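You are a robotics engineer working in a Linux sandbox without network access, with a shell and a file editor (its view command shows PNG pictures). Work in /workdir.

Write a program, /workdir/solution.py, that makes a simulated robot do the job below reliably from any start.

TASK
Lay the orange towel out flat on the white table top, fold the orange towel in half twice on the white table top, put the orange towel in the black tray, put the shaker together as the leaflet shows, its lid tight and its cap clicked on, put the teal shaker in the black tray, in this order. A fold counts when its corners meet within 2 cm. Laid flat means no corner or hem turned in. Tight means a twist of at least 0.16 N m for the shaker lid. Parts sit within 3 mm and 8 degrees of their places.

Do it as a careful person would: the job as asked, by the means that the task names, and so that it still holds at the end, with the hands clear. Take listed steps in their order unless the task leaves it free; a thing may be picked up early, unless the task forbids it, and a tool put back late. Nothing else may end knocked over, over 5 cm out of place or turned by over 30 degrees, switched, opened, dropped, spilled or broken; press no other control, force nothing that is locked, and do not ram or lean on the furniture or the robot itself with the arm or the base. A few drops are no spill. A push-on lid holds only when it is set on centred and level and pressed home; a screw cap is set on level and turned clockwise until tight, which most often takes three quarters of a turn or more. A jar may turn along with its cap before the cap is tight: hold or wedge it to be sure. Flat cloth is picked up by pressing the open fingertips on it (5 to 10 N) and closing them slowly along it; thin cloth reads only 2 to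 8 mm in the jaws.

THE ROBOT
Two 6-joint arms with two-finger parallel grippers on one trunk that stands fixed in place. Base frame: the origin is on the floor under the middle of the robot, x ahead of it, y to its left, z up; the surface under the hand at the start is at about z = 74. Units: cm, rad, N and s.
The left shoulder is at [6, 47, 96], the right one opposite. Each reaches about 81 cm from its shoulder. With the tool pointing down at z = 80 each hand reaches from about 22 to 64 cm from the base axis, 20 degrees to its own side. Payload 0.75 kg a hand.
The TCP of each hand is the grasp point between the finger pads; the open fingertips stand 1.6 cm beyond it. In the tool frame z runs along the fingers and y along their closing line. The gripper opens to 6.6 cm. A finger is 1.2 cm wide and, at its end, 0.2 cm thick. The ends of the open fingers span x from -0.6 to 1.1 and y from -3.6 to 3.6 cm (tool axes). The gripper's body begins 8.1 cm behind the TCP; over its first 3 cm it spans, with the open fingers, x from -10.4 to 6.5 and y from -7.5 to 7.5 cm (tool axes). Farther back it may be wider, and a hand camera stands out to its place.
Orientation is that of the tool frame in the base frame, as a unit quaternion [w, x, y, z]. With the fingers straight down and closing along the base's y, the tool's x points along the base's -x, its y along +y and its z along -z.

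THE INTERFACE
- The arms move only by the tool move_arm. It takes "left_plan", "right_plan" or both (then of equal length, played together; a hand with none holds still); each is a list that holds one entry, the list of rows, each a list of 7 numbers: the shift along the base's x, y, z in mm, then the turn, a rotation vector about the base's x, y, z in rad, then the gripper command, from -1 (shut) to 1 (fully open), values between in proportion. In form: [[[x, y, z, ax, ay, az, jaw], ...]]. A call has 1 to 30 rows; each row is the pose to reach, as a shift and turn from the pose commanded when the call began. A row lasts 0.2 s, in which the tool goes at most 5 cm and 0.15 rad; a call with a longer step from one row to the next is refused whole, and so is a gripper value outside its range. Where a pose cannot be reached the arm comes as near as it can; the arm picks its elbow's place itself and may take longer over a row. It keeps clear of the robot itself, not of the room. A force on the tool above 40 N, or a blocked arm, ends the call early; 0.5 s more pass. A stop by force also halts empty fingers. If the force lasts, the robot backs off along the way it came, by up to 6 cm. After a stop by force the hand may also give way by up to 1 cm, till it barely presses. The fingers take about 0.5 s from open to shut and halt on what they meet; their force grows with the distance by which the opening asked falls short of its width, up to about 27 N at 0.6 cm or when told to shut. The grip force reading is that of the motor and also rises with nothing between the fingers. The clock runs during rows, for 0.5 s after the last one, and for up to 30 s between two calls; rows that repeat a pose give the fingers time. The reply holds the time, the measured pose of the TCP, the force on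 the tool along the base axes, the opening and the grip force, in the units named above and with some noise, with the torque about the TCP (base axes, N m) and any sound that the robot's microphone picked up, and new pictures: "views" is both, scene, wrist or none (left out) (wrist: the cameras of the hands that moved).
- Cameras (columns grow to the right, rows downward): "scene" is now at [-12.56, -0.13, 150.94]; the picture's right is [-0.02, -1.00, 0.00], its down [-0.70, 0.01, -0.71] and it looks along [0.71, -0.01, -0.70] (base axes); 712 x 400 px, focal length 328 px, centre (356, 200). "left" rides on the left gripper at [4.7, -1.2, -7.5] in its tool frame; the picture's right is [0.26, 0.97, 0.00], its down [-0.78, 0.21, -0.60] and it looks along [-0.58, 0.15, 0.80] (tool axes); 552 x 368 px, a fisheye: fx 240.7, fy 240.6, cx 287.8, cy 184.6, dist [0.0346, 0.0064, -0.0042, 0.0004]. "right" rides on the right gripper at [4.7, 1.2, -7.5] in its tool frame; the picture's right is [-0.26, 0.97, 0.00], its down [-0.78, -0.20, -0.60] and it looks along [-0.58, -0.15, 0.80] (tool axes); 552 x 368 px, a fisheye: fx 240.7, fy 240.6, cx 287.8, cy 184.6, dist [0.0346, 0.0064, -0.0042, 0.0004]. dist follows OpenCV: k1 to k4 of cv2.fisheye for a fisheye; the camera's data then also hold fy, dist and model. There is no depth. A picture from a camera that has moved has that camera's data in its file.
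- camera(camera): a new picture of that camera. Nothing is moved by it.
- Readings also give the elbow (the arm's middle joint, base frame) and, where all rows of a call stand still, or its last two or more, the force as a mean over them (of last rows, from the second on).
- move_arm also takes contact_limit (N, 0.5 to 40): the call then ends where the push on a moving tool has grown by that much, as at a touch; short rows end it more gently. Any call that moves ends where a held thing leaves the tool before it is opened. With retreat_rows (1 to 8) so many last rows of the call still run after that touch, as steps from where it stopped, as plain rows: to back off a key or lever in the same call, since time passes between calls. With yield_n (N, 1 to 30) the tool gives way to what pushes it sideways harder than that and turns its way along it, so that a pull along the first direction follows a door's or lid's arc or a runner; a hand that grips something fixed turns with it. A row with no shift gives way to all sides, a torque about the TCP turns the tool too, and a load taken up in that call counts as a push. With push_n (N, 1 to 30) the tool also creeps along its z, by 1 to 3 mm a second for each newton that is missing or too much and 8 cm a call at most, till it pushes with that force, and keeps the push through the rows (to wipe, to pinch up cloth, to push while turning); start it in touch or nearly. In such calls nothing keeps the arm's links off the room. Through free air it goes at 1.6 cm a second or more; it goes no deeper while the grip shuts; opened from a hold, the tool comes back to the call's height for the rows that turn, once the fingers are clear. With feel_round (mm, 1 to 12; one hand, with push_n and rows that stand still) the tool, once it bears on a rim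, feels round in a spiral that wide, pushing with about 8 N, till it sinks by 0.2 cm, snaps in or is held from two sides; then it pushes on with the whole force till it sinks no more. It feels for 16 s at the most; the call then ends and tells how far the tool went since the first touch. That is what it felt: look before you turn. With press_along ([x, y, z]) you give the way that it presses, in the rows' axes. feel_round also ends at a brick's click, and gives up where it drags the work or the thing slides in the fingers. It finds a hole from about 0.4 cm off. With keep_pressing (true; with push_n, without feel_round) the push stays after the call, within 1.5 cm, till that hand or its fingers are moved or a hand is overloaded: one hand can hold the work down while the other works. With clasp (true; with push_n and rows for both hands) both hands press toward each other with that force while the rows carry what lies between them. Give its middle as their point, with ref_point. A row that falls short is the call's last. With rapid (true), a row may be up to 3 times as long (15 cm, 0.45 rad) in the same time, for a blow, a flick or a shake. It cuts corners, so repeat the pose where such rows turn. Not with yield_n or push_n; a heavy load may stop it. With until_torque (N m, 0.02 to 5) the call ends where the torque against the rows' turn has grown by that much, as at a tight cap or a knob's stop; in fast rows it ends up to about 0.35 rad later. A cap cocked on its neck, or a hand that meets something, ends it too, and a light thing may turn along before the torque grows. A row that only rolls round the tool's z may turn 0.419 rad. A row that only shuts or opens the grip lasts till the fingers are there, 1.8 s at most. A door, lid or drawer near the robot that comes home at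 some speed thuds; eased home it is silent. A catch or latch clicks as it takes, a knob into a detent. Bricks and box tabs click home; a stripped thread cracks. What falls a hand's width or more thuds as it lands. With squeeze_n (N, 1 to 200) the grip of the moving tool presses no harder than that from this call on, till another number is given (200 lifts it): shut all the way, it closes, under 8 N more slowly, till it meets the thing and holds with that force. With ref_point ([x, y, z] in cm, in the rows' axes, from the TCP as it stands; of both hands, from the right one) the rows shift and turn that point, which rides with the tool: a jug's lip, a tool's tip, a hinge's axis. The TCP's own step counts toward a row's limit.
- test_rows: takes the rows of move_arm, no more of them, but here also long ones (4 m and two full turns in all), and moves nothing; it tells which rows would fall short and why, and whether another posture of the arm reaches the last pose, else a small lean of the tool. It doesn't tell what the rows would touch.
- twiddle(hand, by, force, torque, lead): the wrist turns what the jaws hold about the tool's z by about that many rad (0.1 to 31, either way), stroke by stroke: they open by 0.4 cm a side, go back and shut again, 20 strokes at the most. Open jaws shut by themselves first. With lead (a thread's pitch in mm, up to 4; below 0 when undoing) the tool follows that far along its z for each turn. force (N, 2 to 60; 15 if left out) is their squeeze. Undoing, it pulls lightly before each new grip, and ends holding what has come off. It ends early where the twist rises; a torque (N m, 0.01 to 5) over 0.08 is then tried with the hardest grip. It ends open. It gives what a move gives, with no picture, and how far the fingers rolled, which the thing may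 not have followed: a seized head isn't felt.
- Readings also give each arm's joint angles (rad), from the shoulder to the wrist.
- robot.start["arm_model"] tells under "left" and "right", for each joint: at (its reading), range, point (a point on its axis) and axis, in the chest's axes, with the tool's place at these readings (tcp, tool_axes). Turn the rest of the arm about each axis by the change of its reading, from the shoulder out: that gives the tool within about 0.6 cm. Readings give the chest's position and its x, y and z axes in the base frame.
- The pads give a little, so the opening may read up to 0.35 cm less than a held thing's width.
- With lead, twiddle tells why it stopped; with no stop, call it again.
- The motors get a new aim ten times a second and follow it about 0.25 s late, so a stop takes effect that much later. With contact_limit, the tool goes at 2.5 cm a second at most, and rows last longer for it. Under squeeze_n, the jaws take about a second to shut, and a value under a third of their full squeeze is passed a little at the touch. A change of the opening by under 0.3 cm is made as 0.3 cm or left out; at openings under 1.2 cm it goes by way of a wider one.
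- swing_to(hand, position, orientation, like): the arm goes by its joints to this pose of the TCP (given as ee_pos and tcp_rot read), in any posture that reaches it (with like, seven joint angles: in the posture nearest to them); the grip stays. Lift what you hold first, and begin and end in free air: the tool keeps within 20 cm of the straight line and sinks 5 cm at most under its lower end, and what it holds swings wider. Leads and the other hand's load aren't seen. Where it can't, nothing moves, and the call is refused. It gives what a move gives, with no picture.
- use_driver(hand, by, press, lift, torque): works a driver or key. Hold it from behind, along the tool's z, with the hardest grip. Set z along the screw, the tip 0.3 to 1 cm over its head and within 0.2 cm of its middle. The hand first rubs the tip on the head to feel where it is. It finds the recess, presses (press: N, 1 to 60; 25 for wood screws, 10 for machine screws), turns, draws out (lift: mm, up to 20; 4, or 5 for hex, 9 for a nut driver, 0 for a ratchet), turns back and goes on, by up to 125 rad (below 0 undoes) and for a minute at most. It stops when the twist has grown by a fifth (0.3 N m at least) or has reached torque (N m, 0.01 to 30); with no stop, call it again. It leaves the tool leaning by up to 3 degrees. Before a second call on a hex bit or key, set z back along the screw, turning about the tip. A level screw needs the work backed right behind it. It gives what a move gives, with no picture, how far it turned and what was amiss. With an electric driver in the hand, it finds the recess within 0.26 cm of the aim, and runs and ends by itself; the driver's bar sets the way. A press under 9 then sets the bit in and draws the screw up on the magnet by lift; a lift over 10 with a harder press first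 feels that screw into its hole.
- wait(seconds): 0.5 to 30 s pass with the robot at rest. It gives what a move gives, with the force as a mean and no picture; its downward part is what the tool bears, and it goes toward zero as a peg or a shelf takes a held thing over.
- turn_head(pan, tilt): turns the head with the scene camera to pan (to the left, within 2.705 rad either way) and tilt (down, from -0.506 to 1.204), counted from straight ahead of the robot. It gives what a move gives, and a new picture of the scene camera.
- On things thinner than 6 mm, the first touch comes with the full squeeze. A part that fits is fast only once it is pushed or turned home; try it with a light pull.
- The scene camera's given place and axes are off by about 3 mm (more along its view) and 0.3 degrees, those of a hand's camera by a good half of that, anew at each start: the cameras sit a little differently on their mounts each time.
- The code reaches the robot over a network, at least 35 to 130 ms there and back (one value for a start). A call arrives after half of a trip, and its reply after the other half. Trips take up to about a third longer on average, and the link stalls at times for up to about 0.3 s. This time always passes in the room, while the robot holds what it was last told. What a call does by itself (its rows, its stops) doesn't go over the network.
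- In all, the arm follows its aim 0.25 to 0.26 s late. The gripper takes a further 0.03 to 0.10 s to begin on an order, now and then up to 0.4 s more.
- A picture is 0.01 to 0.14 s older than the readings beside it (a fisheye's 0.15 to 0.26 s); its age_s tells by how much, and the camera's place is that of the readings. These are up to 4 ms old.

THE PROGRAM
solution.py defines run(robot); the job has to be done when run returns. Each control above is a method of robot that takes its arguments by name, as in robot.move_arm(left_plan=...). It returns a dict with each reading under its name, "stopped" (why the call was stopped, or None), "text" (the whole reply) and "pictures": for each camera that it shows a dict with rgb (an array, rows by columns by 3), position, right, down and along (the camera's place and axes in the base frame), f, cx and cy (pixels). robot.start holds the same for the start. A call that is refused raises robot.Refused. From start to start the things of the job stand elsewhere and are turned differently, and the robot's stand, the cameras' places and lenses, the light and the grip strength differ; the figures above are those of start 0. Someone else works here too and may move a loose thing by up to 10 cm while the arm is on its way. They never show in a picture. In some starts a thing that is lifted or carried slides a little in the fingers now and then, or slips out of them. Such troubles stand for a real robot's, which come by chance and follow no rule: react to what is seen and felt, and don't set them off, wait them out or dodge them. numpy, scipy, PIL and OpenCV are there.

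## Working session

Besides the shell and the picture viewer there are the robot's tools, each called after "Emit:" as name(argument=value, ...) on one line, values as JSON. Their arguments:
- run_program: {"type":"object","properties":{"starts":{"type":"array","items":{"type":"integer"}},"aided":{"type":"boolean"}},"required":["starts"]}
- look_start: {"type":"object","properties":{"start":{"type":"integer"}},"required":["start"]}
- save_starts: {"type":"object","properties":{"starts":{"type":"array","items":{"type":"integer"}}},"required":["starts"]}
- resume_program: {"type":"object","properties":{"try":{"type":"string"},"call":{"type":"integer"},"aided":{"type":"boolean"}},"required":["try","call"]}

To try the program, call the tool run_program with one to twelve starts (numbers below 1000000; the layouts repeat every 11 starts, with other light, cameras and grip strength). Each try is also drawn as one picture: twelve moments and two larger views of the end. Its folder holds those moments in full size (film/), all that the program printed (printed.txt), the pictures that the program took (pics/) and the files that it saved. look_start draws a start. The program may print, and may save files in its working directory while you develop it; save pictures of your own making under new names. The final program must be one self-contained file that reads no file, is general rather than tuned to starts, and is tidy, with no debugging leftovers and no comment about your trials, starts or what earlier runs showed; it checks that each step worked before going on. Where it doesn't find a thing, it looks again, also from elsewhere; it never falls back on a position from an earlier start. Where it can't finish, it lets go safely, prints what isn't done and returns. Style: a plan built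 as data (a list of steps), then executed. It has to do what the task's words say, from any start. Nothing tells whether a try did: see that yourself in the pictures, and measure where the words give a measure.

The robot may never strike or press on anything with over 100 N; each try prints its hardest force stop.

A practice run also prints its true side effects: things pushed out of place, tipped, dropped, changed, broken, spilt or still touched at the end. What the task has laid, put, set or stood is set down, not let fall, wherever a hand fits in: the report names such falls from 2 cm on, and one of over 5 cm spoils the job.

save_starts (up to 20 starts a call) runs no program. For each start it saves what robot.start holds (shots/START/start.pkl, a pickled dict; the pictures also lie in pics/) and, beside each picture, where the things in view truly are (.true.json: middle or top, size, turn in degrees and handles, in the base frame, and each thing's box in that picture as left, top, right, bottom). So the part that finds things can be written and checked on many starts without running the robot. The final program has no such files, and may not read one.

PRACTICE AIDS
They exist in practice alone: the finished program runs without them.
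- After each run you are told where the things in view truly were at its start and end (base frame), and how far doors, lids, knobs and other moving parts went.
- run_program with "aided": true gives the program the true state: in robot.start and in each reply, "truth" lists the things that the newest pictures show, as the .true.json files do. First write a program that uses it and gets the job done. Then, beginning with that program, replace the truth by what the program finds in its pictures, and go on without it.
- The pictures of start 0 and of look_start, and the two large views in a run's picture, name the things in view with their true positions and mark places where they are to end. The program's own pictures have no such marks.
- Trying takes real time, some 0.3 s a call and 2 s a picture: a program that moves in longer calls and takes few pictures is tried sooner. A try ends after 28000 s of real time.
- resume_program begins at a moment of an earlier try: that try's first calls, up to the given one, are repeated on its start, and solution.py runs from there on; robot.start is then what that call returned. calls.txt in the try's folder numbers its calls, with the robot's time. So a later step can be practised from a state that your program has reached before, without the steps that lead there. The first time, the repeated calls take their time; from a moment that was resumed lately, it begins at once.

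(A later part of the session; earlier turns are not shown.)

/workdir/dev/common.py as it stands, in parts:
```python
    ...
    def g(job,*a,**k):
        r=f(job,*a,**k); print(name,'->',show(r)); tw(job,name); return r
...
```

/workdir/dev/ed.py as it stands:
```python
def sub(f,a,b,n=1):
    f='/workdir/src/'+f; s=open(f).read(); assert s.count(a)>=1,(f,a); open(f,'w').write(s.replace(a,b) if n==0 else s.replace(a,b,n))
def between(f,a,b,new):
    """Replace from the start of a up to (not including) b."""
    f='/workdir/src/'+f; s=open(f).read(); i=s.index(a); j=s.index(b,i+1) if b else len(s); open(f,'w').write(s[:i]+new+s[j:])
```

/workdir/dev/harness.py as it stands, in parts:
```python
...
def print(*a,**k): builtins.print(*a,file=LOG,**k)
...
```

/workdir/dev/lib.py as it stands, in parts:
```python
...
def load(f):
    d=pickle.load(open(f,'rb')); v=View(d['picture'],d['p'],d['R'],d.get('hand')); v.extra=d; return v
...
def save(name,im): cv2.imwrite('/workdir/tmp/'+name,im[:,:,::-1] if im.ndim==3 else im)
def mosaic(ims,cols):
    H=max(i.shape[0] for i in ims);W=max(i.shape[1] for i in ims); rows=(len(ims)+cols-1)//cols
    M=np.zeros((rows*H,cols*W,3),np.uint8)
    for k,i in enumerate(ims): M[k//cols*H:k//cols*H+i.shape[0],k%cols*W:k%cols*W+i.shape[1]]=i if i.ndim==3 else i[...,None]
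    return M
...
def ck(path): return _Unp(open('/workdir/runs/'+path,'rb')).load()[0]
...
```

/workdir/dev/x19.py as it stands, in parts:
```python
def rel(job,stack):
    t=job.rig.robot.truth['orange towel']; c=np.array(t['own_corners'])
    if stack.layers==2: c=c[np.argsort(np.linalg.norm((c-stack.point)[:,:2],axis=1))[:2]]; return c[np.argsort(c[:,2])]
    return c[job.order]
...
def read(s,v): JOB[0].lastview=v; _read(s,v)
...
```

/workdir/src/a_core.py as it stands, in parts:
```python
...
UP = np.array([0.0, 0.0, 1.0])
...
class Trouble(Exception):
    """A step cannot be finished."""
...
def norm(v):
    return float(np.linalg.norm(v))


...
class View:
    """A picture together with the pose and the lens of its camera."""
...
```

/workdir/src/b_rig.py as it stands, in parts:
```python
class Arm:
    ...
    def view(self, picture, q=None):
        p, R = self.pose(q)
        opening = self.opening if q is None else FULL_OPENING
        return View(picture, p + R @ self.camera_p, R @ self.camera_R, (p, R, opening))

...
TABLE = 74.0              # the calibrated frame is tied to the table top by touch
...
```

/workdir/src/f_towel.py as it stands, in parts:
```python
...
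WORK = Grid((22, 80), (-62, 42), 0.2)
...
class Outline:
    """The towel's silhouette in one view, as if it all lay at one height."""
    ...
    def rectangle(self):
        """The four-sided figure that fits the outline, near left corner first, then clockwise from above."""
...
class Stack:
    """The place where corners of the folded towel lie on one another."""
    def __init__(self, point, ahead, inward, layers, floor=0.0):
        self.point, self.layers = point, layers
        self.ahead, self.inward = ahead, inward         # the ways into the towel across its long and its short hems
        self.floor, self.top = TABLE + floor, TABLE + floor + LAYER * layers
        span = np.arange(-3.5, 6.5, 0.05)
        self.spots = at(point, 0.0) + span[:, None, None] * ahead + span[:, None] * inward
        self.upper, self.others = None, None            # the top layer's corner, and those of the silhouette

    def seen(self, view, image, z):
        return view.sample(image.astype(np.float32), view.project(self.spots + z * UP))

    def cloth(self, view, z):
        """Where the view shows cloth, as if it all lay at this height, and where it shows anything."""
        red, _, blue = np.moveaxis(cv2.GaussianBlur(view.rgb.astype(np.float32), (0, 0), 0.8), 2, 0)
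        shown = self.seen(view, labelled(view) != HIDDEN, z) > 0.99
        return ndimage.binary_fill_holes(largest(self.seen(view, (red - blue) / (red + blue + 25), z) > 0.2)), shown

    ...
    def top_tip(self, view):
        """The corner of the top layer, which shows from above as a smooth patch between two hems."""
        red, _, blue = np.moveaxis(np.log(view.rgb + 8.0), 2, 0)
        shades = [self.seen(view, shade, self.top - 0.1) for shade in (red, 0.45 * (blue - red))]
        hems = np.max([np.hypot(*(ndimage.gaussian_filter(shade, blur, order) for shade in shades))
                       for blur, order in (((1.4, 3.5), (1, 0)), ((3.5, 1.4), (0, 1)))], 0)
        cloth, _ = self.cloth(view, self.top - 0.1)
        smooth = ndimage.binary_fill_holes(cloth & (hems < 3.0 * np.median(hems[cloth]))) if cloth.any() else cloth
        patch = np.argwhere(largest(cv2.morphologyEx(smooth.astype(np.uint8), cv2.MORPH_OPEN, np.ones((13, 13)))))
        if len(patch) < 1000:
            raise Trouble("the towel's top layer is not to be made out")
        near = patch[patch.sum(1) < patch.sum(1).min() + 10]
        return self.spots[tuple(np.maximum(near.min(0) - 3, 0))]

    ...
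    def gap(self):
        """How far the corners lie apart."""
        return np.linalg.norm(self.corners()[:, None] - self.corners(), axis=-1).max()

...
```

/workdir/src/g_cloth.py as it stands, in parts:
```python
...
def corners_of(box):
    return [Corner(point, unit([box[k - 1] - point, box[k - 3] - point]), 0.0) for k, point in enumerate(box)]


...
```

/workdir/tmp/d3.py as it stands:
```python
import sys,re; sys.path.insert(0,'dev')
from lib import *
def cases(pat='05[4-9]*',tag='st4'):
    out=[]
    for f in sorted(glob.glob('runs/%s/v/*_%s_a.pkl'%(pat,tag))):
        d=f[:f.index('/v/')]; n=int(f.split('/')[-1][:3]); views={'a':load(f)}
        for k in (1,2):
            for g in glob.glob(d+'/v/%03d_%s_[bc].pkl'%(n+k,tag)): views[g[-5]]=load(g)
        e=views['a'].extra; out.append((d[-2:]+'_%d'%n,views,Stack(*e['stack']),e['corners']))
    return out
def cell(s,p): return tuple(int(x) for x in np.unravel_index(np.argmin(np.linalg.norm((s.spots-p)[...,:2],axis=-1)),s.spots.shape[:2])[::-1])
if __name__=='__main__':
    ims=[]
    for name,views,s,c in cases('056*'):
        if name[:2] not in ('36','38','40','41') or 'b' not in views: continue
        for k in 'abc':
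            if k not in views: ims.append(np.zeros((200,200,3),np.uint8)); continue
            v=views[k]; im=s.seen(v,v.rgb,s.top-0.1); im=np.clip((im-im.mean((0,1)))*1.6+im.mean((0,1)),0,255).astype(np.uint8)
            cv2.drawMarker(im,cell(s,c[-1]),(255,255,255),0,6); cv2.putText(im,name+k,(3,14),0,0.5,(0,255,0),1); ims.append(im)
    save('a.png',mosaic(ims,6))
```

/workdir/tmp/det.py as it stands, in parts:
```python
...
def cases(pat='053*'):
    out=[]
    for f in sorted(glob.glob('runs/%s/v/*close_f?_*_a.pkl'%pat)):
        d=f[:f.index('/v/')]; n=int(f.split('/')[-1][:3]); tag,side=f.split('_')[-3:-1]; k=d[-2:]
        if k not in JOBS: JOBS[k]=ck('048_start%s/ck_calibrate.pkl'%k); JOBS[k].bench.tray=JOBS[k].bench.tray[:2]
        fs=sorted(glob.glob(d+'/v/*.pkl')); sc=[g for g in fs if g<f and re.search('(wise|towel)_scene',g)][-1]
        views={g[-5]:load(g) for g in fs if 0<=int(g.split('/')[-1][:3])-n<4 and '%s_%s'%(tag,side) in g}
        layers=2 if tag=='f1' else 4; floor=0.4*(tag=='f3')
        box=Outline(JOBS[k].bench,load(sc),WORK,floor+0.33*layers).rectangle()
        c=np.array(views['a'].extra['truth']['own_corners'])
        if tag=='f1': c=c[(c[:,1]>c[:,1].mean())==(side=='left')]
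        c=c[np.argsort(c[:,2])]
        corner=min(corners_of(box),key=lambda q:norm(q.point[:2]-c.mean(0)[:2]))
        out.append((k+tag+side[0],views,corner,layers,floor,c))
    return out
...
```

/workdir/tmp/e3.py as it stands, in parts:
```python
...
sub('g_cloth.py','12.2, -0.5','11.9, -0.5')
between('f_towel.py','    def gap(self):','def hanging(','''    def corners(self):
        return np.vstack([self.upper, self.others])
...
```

```bash
cd /workdir && cat > tmp/d4.py <<'E'
import sys,re; sys.path.insert(0,'dev')
from lib import *
sys.path.insert(0,'tmp')
import d3
def old(pat='053*'):
    out=[]; JOBS={}
    for f in sorted(glob.glob('runs/%s/v/*close_f?_*_a.pkl'%pat)):
        d=f[:f.index('/v/')]; n=int(f.split('/')[-1][:3]); tag,side=f.split('_')[-3:-1]; k=d[-2:]
        if k not in JOBS: JOBS[k]=ck('048_start%s/ck_calibrate.pkl'%k); JOBS[k].bench.tray=JOBS[k].bench.tray[:2]
        fs=sorted(glob.glob(d+'/v/*.pkl')); sc=[g for g in fs if g<f and re.search('(wise|towel)_scene',g)][-1]
        views={g[-5]:load(g) for g in fs if 0<=int(g.split('/')[-1][:3])-n<4 and '%s_%s'%(tag,side) in g}
        layers=2 if tag=='f1' else 4; floor=0.4*(tag=='f3')
        box=Outline(JOBS[k].bench,load(sc),WORK,floor+0.33*layers).rectangle()
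        c=np.array(views['a'].extra['truth']['own_corners'])
        if tag=='f1': c=c[(c[:,1]>c[:,1].mean())==(side=='left')]
        c=c[np.argsort(c[:,2])]
        i=int(np.argmin([norm(q[:2]-c.mean(0)[:2]) for q in box])); q=corners_of(box)[i]; L=[norm(box[i-1]-box[i]),norm(box[i-3]-box[i])]
        ahead,inward=(q.hems[0],q.hems[1]) if L[0]<L[1] else (q.hems[1],q.hems[0])
        out.append((k+tag+side[0],views,(q.point,ahead,inward,layers,floor),c))
    return out
def plain(v): return dict(picture=v.picture,p=v.p,R=v.R,hand=v.hand)
if __name__=='__main__':
    cs=[(n,{k:plain(v) for k,v in vs.items()},a,c) for n,vs,a,c in old()]
    for tag in ('st4','st2'):
        cs+=[(n,{k:plain(v) for k,v in vs.items()},(s.point,s.ahead,s.inward,s.layers,s.floor-TABLE),c) for n,vs,s,c in d3.cases(tag=tag)]
    pickle.dump(cs,open('tmp/stacks.pkl','wb'))
    for n,vs,a,c in cs:
        if a[3]==4: print(n,{k:((v['p']-a[0])@np.array([a[1],a[2],UP]).T).round(1).tolist() for k,v in vs.items()})
E
python3 tmp/d4.py | head -30
```

```text
22f2l {'a': [0.6, 0.8, 14.6], 'c': [0.9, -9.3, 13.4], 'd': [1.1, -12.2, 8.4]}
22f3r {'a': [1.0, 0.8, 15.0], 'b': [-7.9, 0.6, 14.2], 'c': [-0.6, -9.1, 14.2]}
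23f2l {'a': [0.6, 1.4, 14.5], 'c': [1.2, -8.5, 13.0], 'd': [1.6, -11.6, 8.3]}
23f3r {'a': [1.6, 1.9, 15.0], 'b': [-7.4, 0.7, 14.0], 'c': [0.8, -8.1, 14.2]}
24f3r {'a': [0.7, 1.4, 15.0], 'b': [-7.9, 1.0, 14.2], 'c': [-0.1, -8.4, 14.0]}
27f3r {'a': [0.6, 1.5, 15.1], 'b': [-8.3, 0.8, 14.0], 'c': [-0.2, -8.4, 14.0]}
28f2l {'a': [0.9, 0.8, 14.4], 'c': [1.0, -9.2, 13.3], 'd': [1.1, -12.3, 8.2]}
29f2l {'a': [0.8, 0.9, 14.2], 'c': [0.9, -9.0, 13.3], 'd': [1.1, -12.1, 8.3]}
29f3r {'a': [1.1, 1.2, 15.1], 'b': [-7.8, 0.3, 14.3], 'c': [0.5, -8.6, 14.3]}
30f2l {'a': [0.9, 1.3, 14.5], 'c': [0.0, -8.7, 12.9], 'd': [0.3, -11.6, 8.3]}
30f3r {'a': [0.6, 2.1, 15.1], 'b': [-8.6, 1.1, 14.1], 'c': [-0.0, -8.2, 14.2]}
32f2l {'a': [1.2, 0.6, 14.6], 'c': [1.8, -9.4, 13.1], 'd': [2.1, -12.3, 8.3]}
32f3r {'a': [2.1, 2.4, 15.0], 'b': [-6.6, 1.4, 14.3], 'c': [0.9, -7.7, 14.2]}
33f2l {'a': [2.0, 1.1, 14.7], 'c': [1.3, -9.0, 13.2], 'd': [1.2, -12.0, 8.2]}
33f3r {'a': [1.6, 0.7, 15.0], 'b': [-7.3, 0.0, 14.1], 'c': [-0.1, -9.2, 14.2]}
25_37 {'a': [-0.5, 0.1, 14.2], 'b': [-9.3, 0.2, 10.7], 'c': [-0.0, -10.1, 11.5]}
25_45 {'a': [-0.6, 0.0, 14.4]}
25_54 {'a': [-0.6, -0.0, 14.8], 'b': [-9.9, -0.1, 13.7], 'c': [-0.1, -10.2, 13.3]}
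25_62 {'a': [-0.6, -0.1, 14.7]}
35_161 {'a': [-0.5, -0.0, 14.4], 'b': [-8.1, 0.0, 10.8], 'c': [0.1, -9.9, 10.9]}
35_169 {'a': [-0.6, -0.1, 14.4]}
36_100 {'a': [-0.4, -0.2, 14.4], 'b': [-8.1, -0.2, 10.8], 'c': [0.1, -10.0, 11.2]}
38_74 {'a': [-0.6, -0.1, 14.4], 'b': [-6.2, 0.1, 11.0], 'c': [0.0, -9.9, 10.9]}
38_182 {'a': [-0.6, -0.0, 14.3], 'b': [-8.1, 0.0, 10.7], 'c': [-0.2, -10.1, 11.1]}
38_190 {'a': [-0.7, -0.1, 14.2]}
40_72 {'a': [-0.7, -0.1, 14.3], 'b': [-9.2, -0.0, 10.8], 'c': [0.0, -10.1, 11.2]}
40_169 {'a': [-0.6, -0.3, 14.4], 'b': [-8.0, -0.2, 11.0], 'c': [0.1, -10.0, 11.2]}
41_73 {'a': [-0.7, -0.2, 14.4], 'b': [-7.1, 0.1, 10.7], 'c': [0.1, -10.1, 11.1]}
43_77 {'a': [-0.4, -0.3, 14.2]}
43_83 {'a': [-0.4, 0.0, 14.4]}
```

```bash
cd /workdir && cat > tmp/d5.py <<'E'
import sys,re; sys.path.insert(0,'dev')
from lib import *
def cases(layers=4):
    return [(n,{k:View(v['picture'],v['p'],v['R'],v['hand']) for k,v in vs.items()},Stack(*a),c) for n,vs,a,c in pickle.load(open('tmp/stacks.pkl','rb')) if a[3]==layers]
def cell(s,p): return tuple(int(x) for x in np.unravel_index(np.argmin(np.linalg.norm((s.spots-p)[...,:2],axis=-1)),s.spots.shape[:2])[::-1])
def pict(s,v,z=None):
    im=s.seen(v,v.rgb,s.top-0.1 if z is None else z); return np.clip((im-im.mean((0,1)))*1.5+im.mean((0,1)),0,255).astype(np.uint8)
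if __name__=='__main__':
    ims=[]
    for name,views,s,c in cases():
        if 'c' not in views or name in('36_100','38_74','38_182','40_72','40_169','41_73'): continue
        for k in 'ac':
            im=pict(s,views[k])[30:,30:].copy()
            cv2.drawMarker(im,tuple(x-30 for x in cell(s,c[-1])),(255,255,255),0,6); cv2.putText(im,name+k,(3,14),0,0.5,(0,255,0),1); ims.append(im)
    save('a.png',mosaic(ims,8))
E
python3 tmp/d5.py
```

```text
(no output)
```

View /workdir/tmp/a.png

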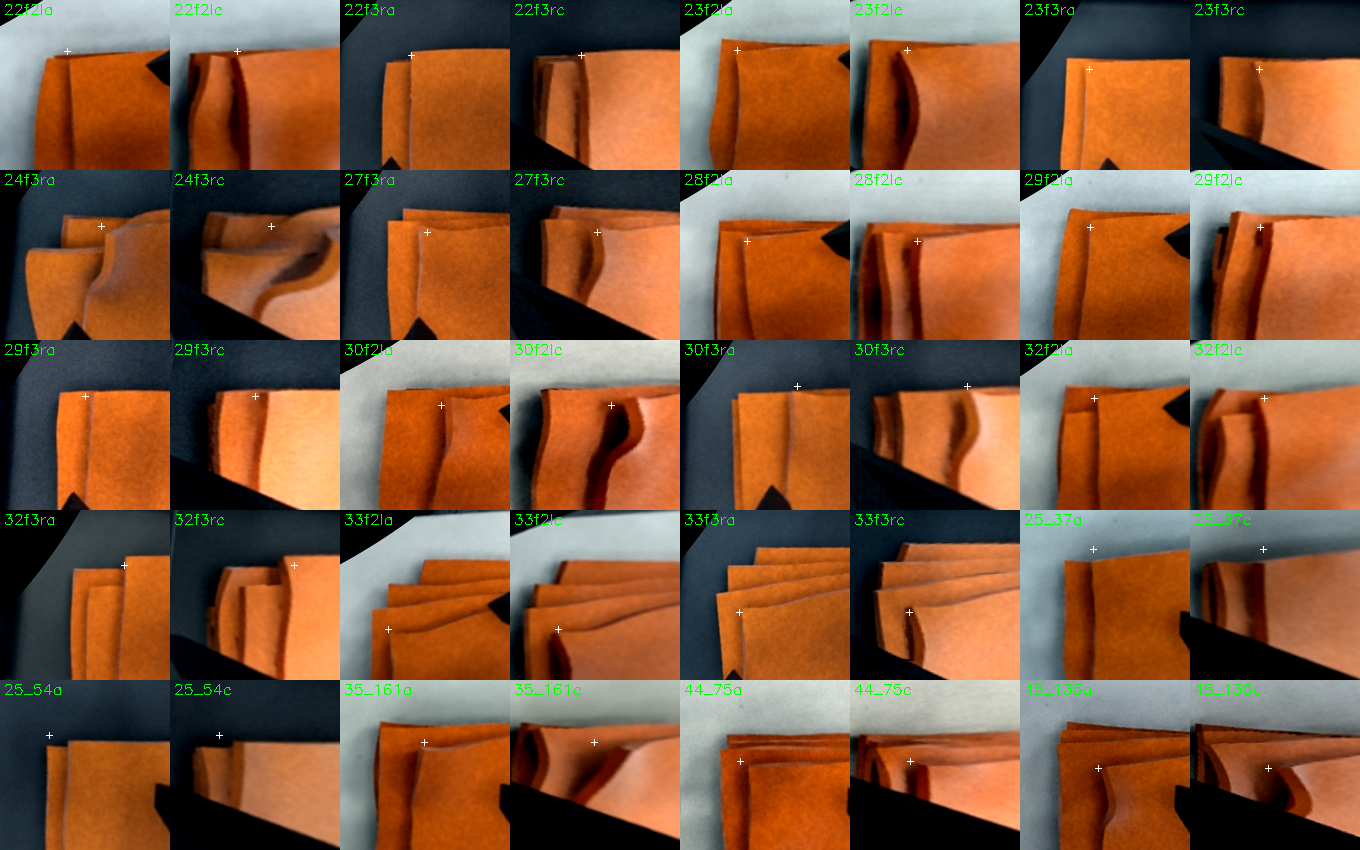

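```bash
cd /workdir && cat > tmp/d6.py <<'E'
import sys; sys.path.insert(0,'tmp')
from d5 import *
def hemmap(s,view,z=None):
    red, _, blue = np.moveaxis(np.log(view.rgb + 8.0), 2, 0)
    shades = [s.seen(view, shade, s.top - 0.1) for shade in (red, 0.45 * (blue - red))]
    return np.max([np.hypot(*(ndimage.gaussian_filter(shade, blur, order) for shade in shades)) for blur, order in (((1.4, 3.5), (1, 0)), ((3.5, 1.4), (0, 1)))], 0)
if __name__=='__main__':
  ims=[]
  for name,views,s,c in cases():
    s.read(views['a']); err=(s.upper-c[-1])@np.array([s.ahead,s.inward]).T
    print(name,err.round(1),end=' | ')
    if abs(err).max()<1.0 and name not in ('30f2l','45_135'): continue
    v=views['a']; h=hemmap(s,v); cl,_=s.cloth(v,s.top-0.1); h=h/np.median(h[cl])
    im=pict(s,v); cv2.drawMarker(im,cell(s,c[-1]),(255,255,255),0,6); cv2.circle(im,cell(s,s.upper),3,(0,0,255),1); cv2.putText(im,name,(3,14),0,0.5,(0,255,0),1)
    ims+=[im,np.dstack([np.clip(h*40,0,255),(h>3)*255,(h>2)*255]).astype(np.uint8)]
  save('a.png',mosaic(ims,6))
E
python3 tmp/d6.py
```

```text
22f2l [0.3 0.2] | 22f3r [-0.1  0.1] | 23f2l [-0.1  0. ] | 23f3r [-0.3 -0.2] | 24f3r [-0.2  0.7] | 27f3r [-0.1 -0.2] | 28f2l [-0.2 -0.1] | 29f2l [-0.5 -0. ] | 29f3r [-0.2  0.4] | 30f2l [-0.3  0.4] | 30f3r [ 0.4 -0.1] | 32f2l [-0.2  0.3] | 32f3r [-0.4  0.1] | 33f2l [-1.1 -0.9] | 33f3r [-0.2  0.2] | 25_37 [0.6 0. ] | 25_45 [0.8 0. ] | 25_54 [0.4 1.1] | 25_62 [0.6 1.1] | 35_161 [ 0.5 -0.1] | 35_169 [ 0.3 -0.1] | 36_100 [-0.3 -2.6] | 38_74 [-1.4 -2.2] | 38_182 [-0.2  0. ] | 38_190 [-0.1  0.1] | 40_72 [-1.3 -2.1] | 40_169 [-0.3  0.2] | 41_73 [-2.4 -1.8] | 43_77 [0.3 0.5] | 43_83 [0.4 0.4] | 44_75 [0.3 0.5] | 44_83 [-0.1  0.5] | 45_135 [-0.2  0.2] | 45_143 [0.  0.4] | 
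```

View /workdir/tmp/a.png

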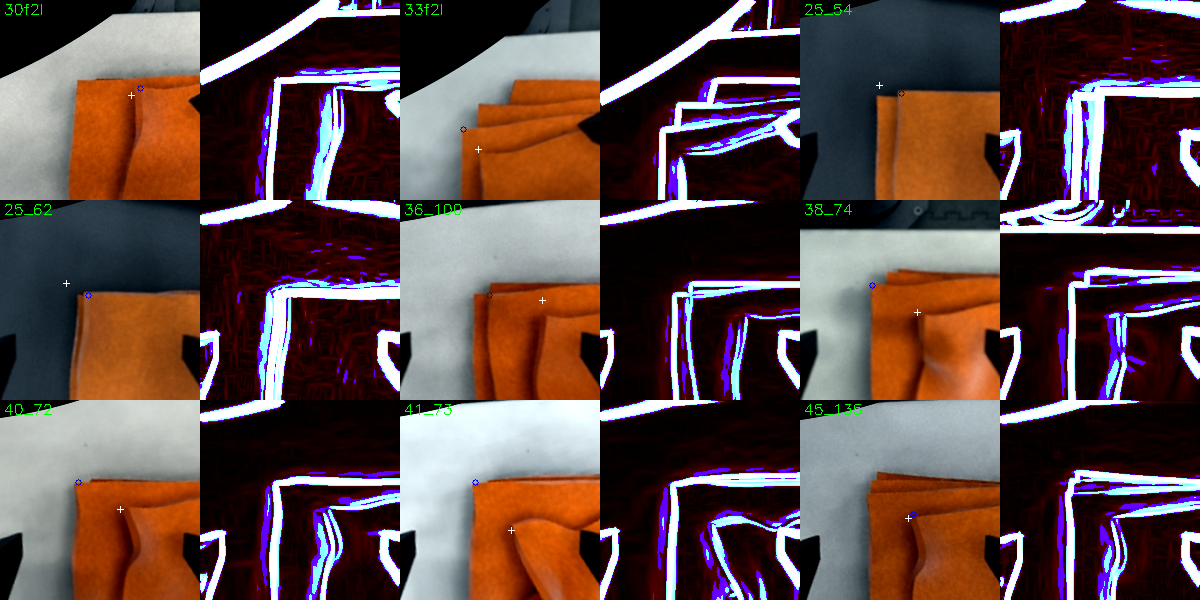

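```bash
cd /workdir && grep -n "def largest" -A8 src/*.py && python3 - <<'E'
import sys; sys.path.insert(0,'dev')
from ed import *
f='f_towel'
try: open('dev/ed.py').read()
except: pass
print(open('dev/ed.py').read())
E
```

```text
src/c_see.py:217:def largest(mask):
src/c_see.py-218-    count, parts, stats, _ = cv2.connectedComponentsWithStats(mask.astype(np.uint8), connectivity=4)
src/c_see.py-219-    return parts == 1 + np.argmax(stats[1:, cv2.CC_STAT_AREA]) if count > 1 else mask > 1
src/c_see.py-220-
src/c_see.py-221-
src/c_see.py-222-BOTTLE = Part("bottle", TEAL, [(2.6, 0), (2.85, 0.4), (2.85, 6), (2.85, 12.6), (2.56, 12.7), (2.56, 15)],
src/c_see.py-223-              width=5.04, tips=13.1)
src/c_see.py-224-BALL = Part("ball", WIRE, [(0.8, 0), (1.6, 0.8), (1.9, 1.8), (1.6, 2.8), (0.8, 3.6)], width=3.7, tips=1.1)
src/c_see.py-225-RING = Part("ring", YELLOW, [(2.95, 0), (2.95, 0.8)], width=5.9, tips=0.12, hole=2.68)
def sub(f,a,b,n=1):
    f='/workdir/src/'+f; s=open(f).read(); assert s.count(a)>=1,(f,a); open(f,'w').write(s.replace(a,b) if n==0 else s.replace(a,b,n))
def between(f,a,b,new):
    """Replace from the start of a up to (not including) b."""
    f='/workdir/src/'+f; s=open(f).read(); i=s.index(a); j=s.index(b,i+1) if b else len(s); open(f,'w').write(s[:i]+new+s[j:])
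```

```bash
cd /workdir && cp -r src bak/ctx13a && python3 - <<'E'
import sys; sys.path.insert(0,'dev')
from ed import *
sub('f_towel.py','span = np.arange(-3.5, 6.5, 0.05)\n','span = np.arange(-3.5, 8.0, 0.05)\n        self.depth = np.outer(span.clip(0), span.clip(0))\n')
between('f_towel.py','        smooth = ndimage.binary_fill_holes(cloth & (hems','        near = patch[patch.sum(1)','''        smooth = ndimage.binary_fill_holes(cloth & (hems < 4.0 * np.percentile(hems[cloth], 30))) if cloth.any() else cloth
        patches = ndimage.label(cv2.morphologyEx(smooth.astype(np.uint8), cv2.MORPH_OPEN, np.ones((13, 13))))[0]
        patch = np.argwhere((patches > 0) & (patches == np.bincount(patches.flat, (self.depth * smooth).flat).argmax()))
        if len(patch) < 1000:
            raise Trouble("the towel's top layer is not to be made out")
''')
E
cat > tmp/d7.py <<'E'
import sys; sys.path.insert(0,'tmp')
from d6 import *
ims=[]
for L in (4,2):
  for name,views,s,c in cases(L):
    try: s.read(views['a'])
    except Trouble as t: print(name,t); continue
    err=(s.upper-c[-1])@np.array([s.ahead,s.inward]).T; g=max(norm((a-b)[:2]) for a in c for b in c)
    print(name,err.round(1),'%.1f/%.1f'%(s.gap(),g),end=' | ')
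    if abs(err).max()<1.0 and abs(s.gap()-g)<0.6: continue
    v=views['a']; h=hemmap(s,v); cl,_=s.cloth(v,s.top-0.1); h=h/np.percentile(h[cl],30)
    im=pict(s,v)
    for q in c: cv2.drawMarker(im,cell(s,q),(255,255,255),0,6)
    for q in s.others: cv2.circle(im,cell(s,q),2,(0,255,255),1)
    cv2.circle(im,cell(s,s.upper),3,(0,0,255),1); cv2.putText(im,name,(3,14),0,0.5,(0,255,0),1)
    ims+=[im,np.dstack([np.clip(h*30,0,255),(h>4)*255,(h>3)*255]).astype(np.uint8)]
  print()
save('a.png',mosaic(ims,6))
E
python3 tmp/d7.py
```

```text
22f2l [0.3 0.2] 1.2/1.1 | 22f3r [-0.1  0.1] 1.6/1.3 | 23f2l [-0.   0.1] 1.1/2.6 | 23f3r [-0.3 -0.2] 1.1/2.7 | 24f3r [0.1 0.7] 4.7/3.2 | 27f3r [-0.1 -0.2] 1.9/1.7 | 28f2l [-0.1 -0.1] 1.6/1.6 | 29f2l [-0.5 -0. ] 1.1/1.2 | 29f3r [-0.2  0.5] 1.7/1.6 | 30f2l [-0.3  0.5] 3.3/3.0 | 30f3r [ 0.4 -0.1] 3.3/3.2 | 32f2l [-0.2  0.3] 1.7/2.0 | 32f3r [-0.4  0.1] 2.9/4.0 | 33f2l [0.2 0.3] 3.9/4.3 | 33f3r [-0.2  0.2] 3.2/3.4 | 25_37 [0.6 0. ] 1.4/1.3 | 25_45 [0.8 0. ] 0.1/1.0 | 25_54 [0.4 1.1] 1.3/1.2 | 25_62 [0.6 1.1] 0.5/1.1 | 35_161 [ 0.5 -0.1] 2.5/2.1 | 35_169 [ 0.3 -0.1] 0.4/1.1 | 36_100 [0.8 0.2] 3.7/3.4 | 38_74 [0.1 0.4] 3.0/2.5 | 38_182 [-0.2  0. ] 2.7/2.6 | 38_190 [-0.1  0.1] 0.5/1.5 | 40_72 [-0.   0.7] 3.2/2.6 | 40_169 [-0.3  0.3] 1.0/1.4 | 41_73 [-0.4  0.4] 2.9/2.5 | 43_77 [0.3 0.5] 2.7/2.3 | 43_83 [0.4 0.4] 1.4/1.3 | 44_75 [0.4 0.5] 1.9/1.5 | 44_83 [-0.1  0.5] 0.8/0.9 | 45_135 [-0.1  0.5] 2.9/2.7 | 45_143 [0.  0.4] 1.2/1.2 | 
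22f1l [0.7 0. ] 1.1/0.8 | 22f1r [ 0.3 -0.5] 1.3/1.4 | 23f1l [ 0.4 -0.1] 0.3/4.7 | 23f1r [-2.9  1.6] 3.4/3.5 | 23f1l [ 0.3 -0.5] 1.1/0.6 | 23f1r [ 0.1 -0. ] 1.8/1.8 | 24f1l [ 0.3 -0.2] 1.2/1.0 | 24f1r [0.4 0.5] 0.8/0.6 | 26f1l [0.3 0. ] 0.4/4.6 | 26f1r [0.3 0.2] 0.5/0.3 | 27f1l [-0.2 -0.1] 0.1/0.8 | 27f1r [-0.2 -0.3] 3.7/3.8 | 27f1l [-0. -0.] 0.2/1.5 | 27f1r [-0.2 -0.4] 1.3/1.3 | 28f1l [-0.  -0.1] 0.1/1.6 | 28f1r [0.2 0. ] 0.9/0.9 | 29f1l [-0.5 -0.1] 0.8/0.7 | 29f1r [ 0.2 -0.3] 1.6/1.5 | 30f1l [-0.4  0.3] 0.1/0.4 | 30f1r [-0.2  0. ] 1.2/1.3 | 32f1l [ 0.1 -0.2] 0.4/1.7 | 32f1r [ 0.2 -0.6] 0.6/0.7 | 33f1l [0.5 0.1] 2.4/2.4 | 33f1r [-1.4  1.5] 2.3/2.2 | 25_18 [ 0.6 -0.2] 0.1/0.6 | 25_22 [1.  0.1] 1.9/1.7 | 35_79 [ 0.5 -0.2] 1.3/1.1 | 35_82 [0.  0.3] 2.2/2.0 | 35_144 [ 0.4 -0.6] 0.6/1.5 | 35_147 [0.3 0.2] 1.4/1.4 | 36_82 [ 0.7 -0.2] 1.8/1.6 | 36_85 [ 1.  -0.3] 1.3/1.2 | 38_57 [ 0.  -0.1] 0.8/0.8 | 38_60 [ 0.3 -0. ] 1.4/1.5 | 38_165 [-0.1 -0.3] 0.0/0.5 | 38_167 [0.2 0.1] 1.2/1.3 | 40_55 [-0.3  0.1] 0.1/0.3 | 40_58 [0.1 0. ] 1.1/1.1 | 40_151 [-0.1  0.1] 1.5/1.4 | 40_154 [0.1 0.1] 1.5/1.3 | 41_57 [-0.1  0.3] 0.3/0.2 | 41_59 [ 0.5 -0.5] 1.7/1.6 | 43_60 [0.3 0. ] 1.0/0.9 | 43_63 [ 0.5 -0.4] 0.8/1.1 | 44_57 [ 0.1 -0.2] 0.4/0.3 | 44_60 [ 0.3 -0.3] 1.0/1.0 | 45_118 [-0.1  0.2] 0.8/0.6 | 45_121 [-0.1 -0.5] 0.9/1.4 | 
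```

View /workdir/tmp/a.png

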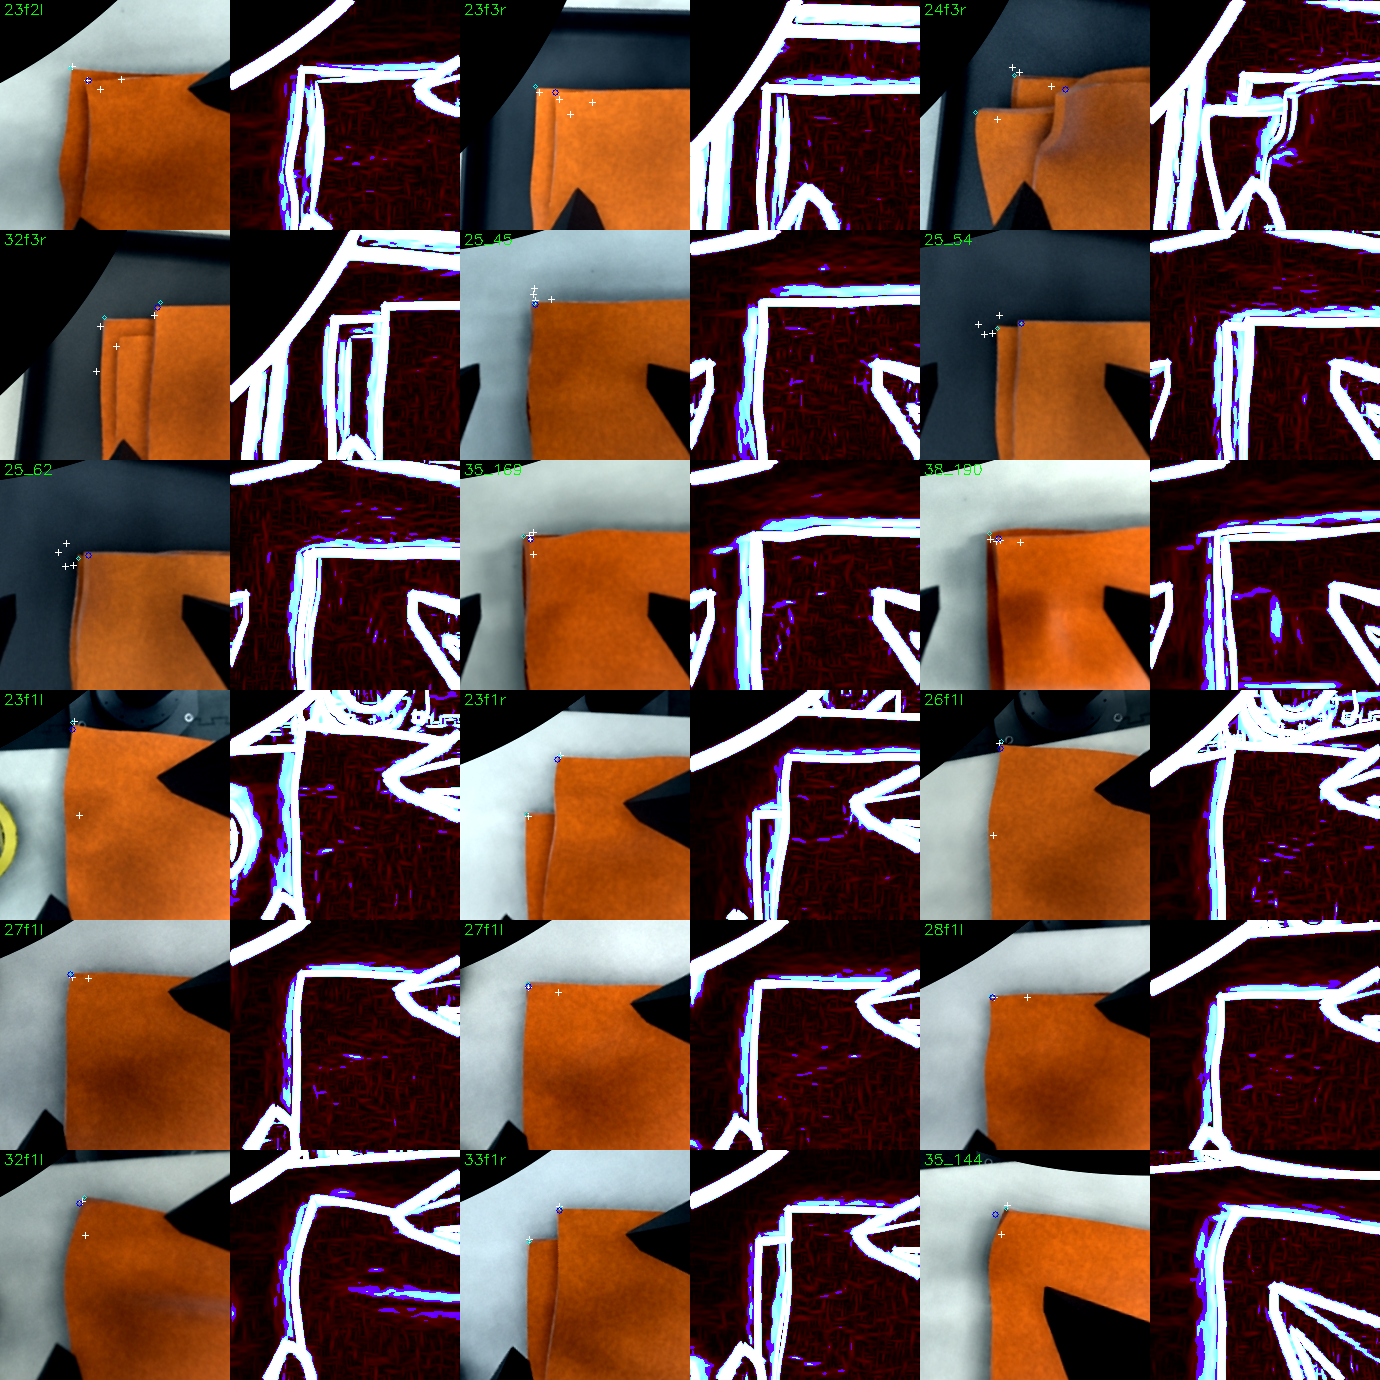

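```bash
cd /workdir && for s in 34 35 36 37 38 39 40 41 42 43 44 45; do grep -E "^CHECK spread|   box|>> spread" runs/056_start$s/log.txt | grep -B2 "^CHECK spread False" | grep -B2 -E "open (0.9|1.0)" | sed -e 's/, / /g' -e 's/open 6.*//' | cut -c1-170 | sed "s/^/$s /"; done | grep -v -- "--"
```

```text
34    box ([[30.5 18.5] [58.1 20.3] [57.6 -23.8] [29.2 -23.0]] array([27.74 44.14 28.34 41.48]))
34 >> spread c391 [[29.7 19.2 75.7] [29.4 -23.2 75.1] [58.0 -24.0 74.3] [58.5 20.7 74.3]] 0.96 75.7 open 4.45 4.54
34 CHECK spread False c391 t752 open 0.96
34    box ([[30.0 18.7] [57.9 19.6] [57.5 -24.6] [29.2 -25.1]] array([27.94 44.2  28.3  43.8 ]))
34 >> spread c422 [[58.1 20.0 74.3] [58.0 -24.8 74.3] [29.5 -25.1 74.3] [29.6 18.8 75.8]] 0.98 75.8 open 4.48 4.54
34 CHECK spread False c422 t814 open 0.98
34    box ([[29.7 20.0] [57.5 20.5] [59.2 -23.6] [30.2 -23.5]] array([27.75 44.18 28.95 43.45]))
34 >> spread c519 [[29.5 20.1 74.3] [30.2 -23.6 75.1] [59.7 -23.6 74.3] [57.6 20.8 74.3]] 0.99 75.4 open 4.45 4.51
34 CHECK spread False c519 t987 open 0.99
34    box ([[29.2 17.3] [58.4 18.0] [57.0 -26.1] [29.0 -25.8]] array([29.21 44.15 27.98 43.11]))
34 >> spread c561 [[29.1 17.5 74.3] [28.8 -25.8 74.8] [57.5 -26.0 74.3] [58.6 18.1 74.3]] 1.0 74.8 open 4.54 4.51
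34 CHECK spread False c561 t1064 open 1.0
34    box ([[29.7 20.0] [57.6 20.2] [59.2 -23.6] [30.2 -22.9]] array([27.81 43.85 29.01 42.95]))
34 >> spread c594 [[29.6 20.1 74.8] [30.0 -23.1 75.0] [59.5 -23.6 74.3] [57.9 20.4 74.3]] 0.99 75.5 open 4.51 4.54
34 CHECK spread False c594 t1131 open 0.99
34    box ([[30.6 19.0] [58.3 19.2] [57.5 -25.0] [29.2 -24.1]] array([27.67 44.18 28.27 43.17]))
34 >> spread c676 [[29.9 18.8 75.0] [29.1 -24.2 74.9] [57.9 -25.1 74.3] [58.5 19.6 74.4]] 0.96 75.6 open 4.48 4.54
34 CHECK spread False c676 t1296 open 0.96
35    box ([[28.0 17.6] [54.2 20.1] [56.6 -24.9] [29.8 -25.6]] array([26.28 45.09 26.81 43.29]))
35 >> spread c310 [[27.7 17.4 74.9] [29.6 -25.9 74.3] [55.0 -25.0 74.3] [52.6 19.3 74.3]] 0.9 75.3 open 4.5 4.45
35 CHECK spread False c310 t612 open 0.9
36    box ([[30.2 22.1] [58.7 22.5] [58.3 -22.1] [30.2 -20.6]] array([28.53 44.61 28.18 42.72]))
36 >> spread c369 [[29.9 21.8 74.7] [29.4 -21.1 74.4] [57.9 -22.5 74.5] [58.4 22.2 74.3]] 0.96 74.9 open 4.48 4.54
36 CHECK spread False c369 t601 open 0.96
37    box ([[30.7 23.6] [59.1 23.4] [58.5 -21.0] [30.5 -18.7]] array([28.43 44.38 28.1  42.32]))
37 >> spread c400 [[59.0 23.3 74.3] [58.4 -21.4 74.3] [29.8 -19.7 75.3] [30.2 23.4 74.5]] 0.95 75.5 open 4.52 4.52
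37 CHECK spread False c400 t744 open 0.95
37    box ([[29.8 22.9] [57.6 24.5] [59.2 -19.8] [30.6 -19.5]] array([27.93 44.31 28.63 42.34]))
37 >> spread c685 [[59.3 -20.3 74.3] [57.6 24.4 74.3] [29.0 22.9 75.5] [30.3 -20.2 74.3]] 0.97 75.6 open 4.55 4.55
37 CHECK spread False c685 t1314 open 0.97
38    box ([[30.3 19.7] [55.8 19.3] [55.0 -25.5] [27.8 -22.9]] array([25.48 44.87 27.31 42.66]))
38 >> spread c510 [[53.4 -25.5 74.3] [53.7 18.9 74.3] [29.6 19.8 76.2] [27.7 -22.9 74.3]] 0.91 76.2 open 4.49 4.48
38 CHECK spread False c510 t1010 open 0.91
39    box ([[28.7 19.0] [56.6 20.1] [57.3 -24.4] [28.6 -24.5]] array([27.9  44.57 28.76 43.58]))
39 >> spread c356 [[28.4 18.7 75.4] [28.7 -24.6 74.3] [57.4 -24.6 74.3] [56.9 20.1 74.3]] 0.96 75.6 open 4.51 4.51
39 CHECK spread False c356 t712 open 0.96
39    box ([[27.1 16.8] [55.9 21.5] [58.2 -22.8] [29.0 -24.9]] array([29.15 44.34 29.23 41.7 ]))
39 >> spread c454 [[56.1 21.6 74.3] [58.5 -23.0 74.3] [29.1 -25.1 74.5] [27.0 16.7 74.3]] 0.98 74.7 open 4.48 4.51
39 CHECK spread False c454 t890 open 0.98
40    box ([[28.9 17.3] [56.2 18.5] [56.6 -25.7] [28.1 -24.2]] array([27.3  44.28 28.51 41.58]))
40 >> spread c210 [[28.5 17.5 74.5] [28.3 -24.4 74.4] [57.3 -26.3 74.3] [56.9 18.4 74.3]] 0.95 75.8 open 4.49 4.51
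40 CHECK spread False c210 t407 open 0.95
40    box ([[28.2 18.6] [56.5 18.1] [55.5 -26.0] [26.3 -24.0]] array([28.31 44.14 29.29 42.63]))
40 >> spread c578 [[28.5 18.5 74.9] [26.5 -24.4 74.5] [56.2 -26.6 74.3] [57.3 18.2 74.3]] 1.0 74.9 open 4.54 4.54
40 CHECK spread False c578 t1150 open 1.0
42    box ([[29.4 18.7] [55.3 18.8] [54.4 -26.1] [27.7 -24.6]] array([25.89 44.9  26.8  43.3 ]))
42 >> spread c251 [[28.9 18.6 76.0] [27.6 -24.4 74.3] [52.8 -25.6 74.3] [53.5 18.7 74.3]] 0.9 76.0 open 4.48 4.45
42 CHECK spread False c251 t485 open 0.9
42    box ([[29.2 18.0] [56.6 18.7] [55.4 -26.2] [29.3 -26.5]] array([27.41 44.87 26.05 44.52]))
42 >> spread c284 [[29.0 18.2 74.4] [29.2 -26.1 74.3] [53.9 -25.5 74.3] [54.7 18.7 74.3]] 0.92 75.3 open 4.45 4.53
42 CHECK spread False c284 t549 open 0.92
42    box ([[28.4 17.3] [55.6 18.1] [55.0 -26.9] [28.6 -27.5]] array([27.21 45.05 26.41 44.83]))
42 >> spread c317 [[28.2 17.4 74.3] [28.4 -26.9 74.3] [53.0 -26.1 74.3] [53.9 18.1 74.3]] 0.93 75.3 open 4.46 4.46
42 CHECK spread False c317 t613 open 0.93
44    box None
44 >> spread c207 [[29.5 18.4 74.3] [29.3 -22.9 74.4] [58.2 -24.6 74.3] [56.9 20.1 74.3]] 0.91 76.8 open 4.52 4.55
44 CHECK spread False c207 t401 open 0.91
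45    box None
45 >> spread c206 [[32.2 19.3 75.9] [28.6 -23.7 74.3] [58.0 -24.3 74.3] [55.0 20.3 74.3]] 0.91 76.5 open 4.49 4.5
45 CHECK spread False c206 t399 open 0.91
45    box ([[30.3 22.1] [56.5 18.8] [55.2 -25.2] [27.1 -18.8]] array([26.34 44.01 28.8  41.05]))
45 >> spread c303 [[30.1 22.3 74.3] [27.1 -18.9 74.5] [55.6 -25.1 74.6] [52.1 18.3 74.4]] 0.93 76.3 open 4.55 4.54
45 CHECK spread False c303 t582 open 0.93
45    box ([[25.5 19.4] [54.3 22.0] [57.0 -21.7] [27.6 -24.4]] array([28.95 43.78 29.5  43.87]))
45 >> spread c334 [[54.4 22.4 74.3] [56.8 -21.7 74.9] [27.8 -24.4 74.3] [25.3 19.5 74.8]] 1.0 75.1 open 4.47 4.52
45 CHECK spread False c334 t645 open 1.0
45    box ([[29.1 17.1] [58.4 19.3] [58.9 -24.3] [29.2 -25.8]] array([29.42 43.64 29.73 42.86]))
45 >> spread c367 [[58.6 19.7 74.3] [58.6 -24.3 74.9] [29.5 -25.9 74.3] [29.0 17.4 74.8]] 0.99 75.1 open 4.49 4.52
45 CHECK spread False c367 t710 open 0.99
```

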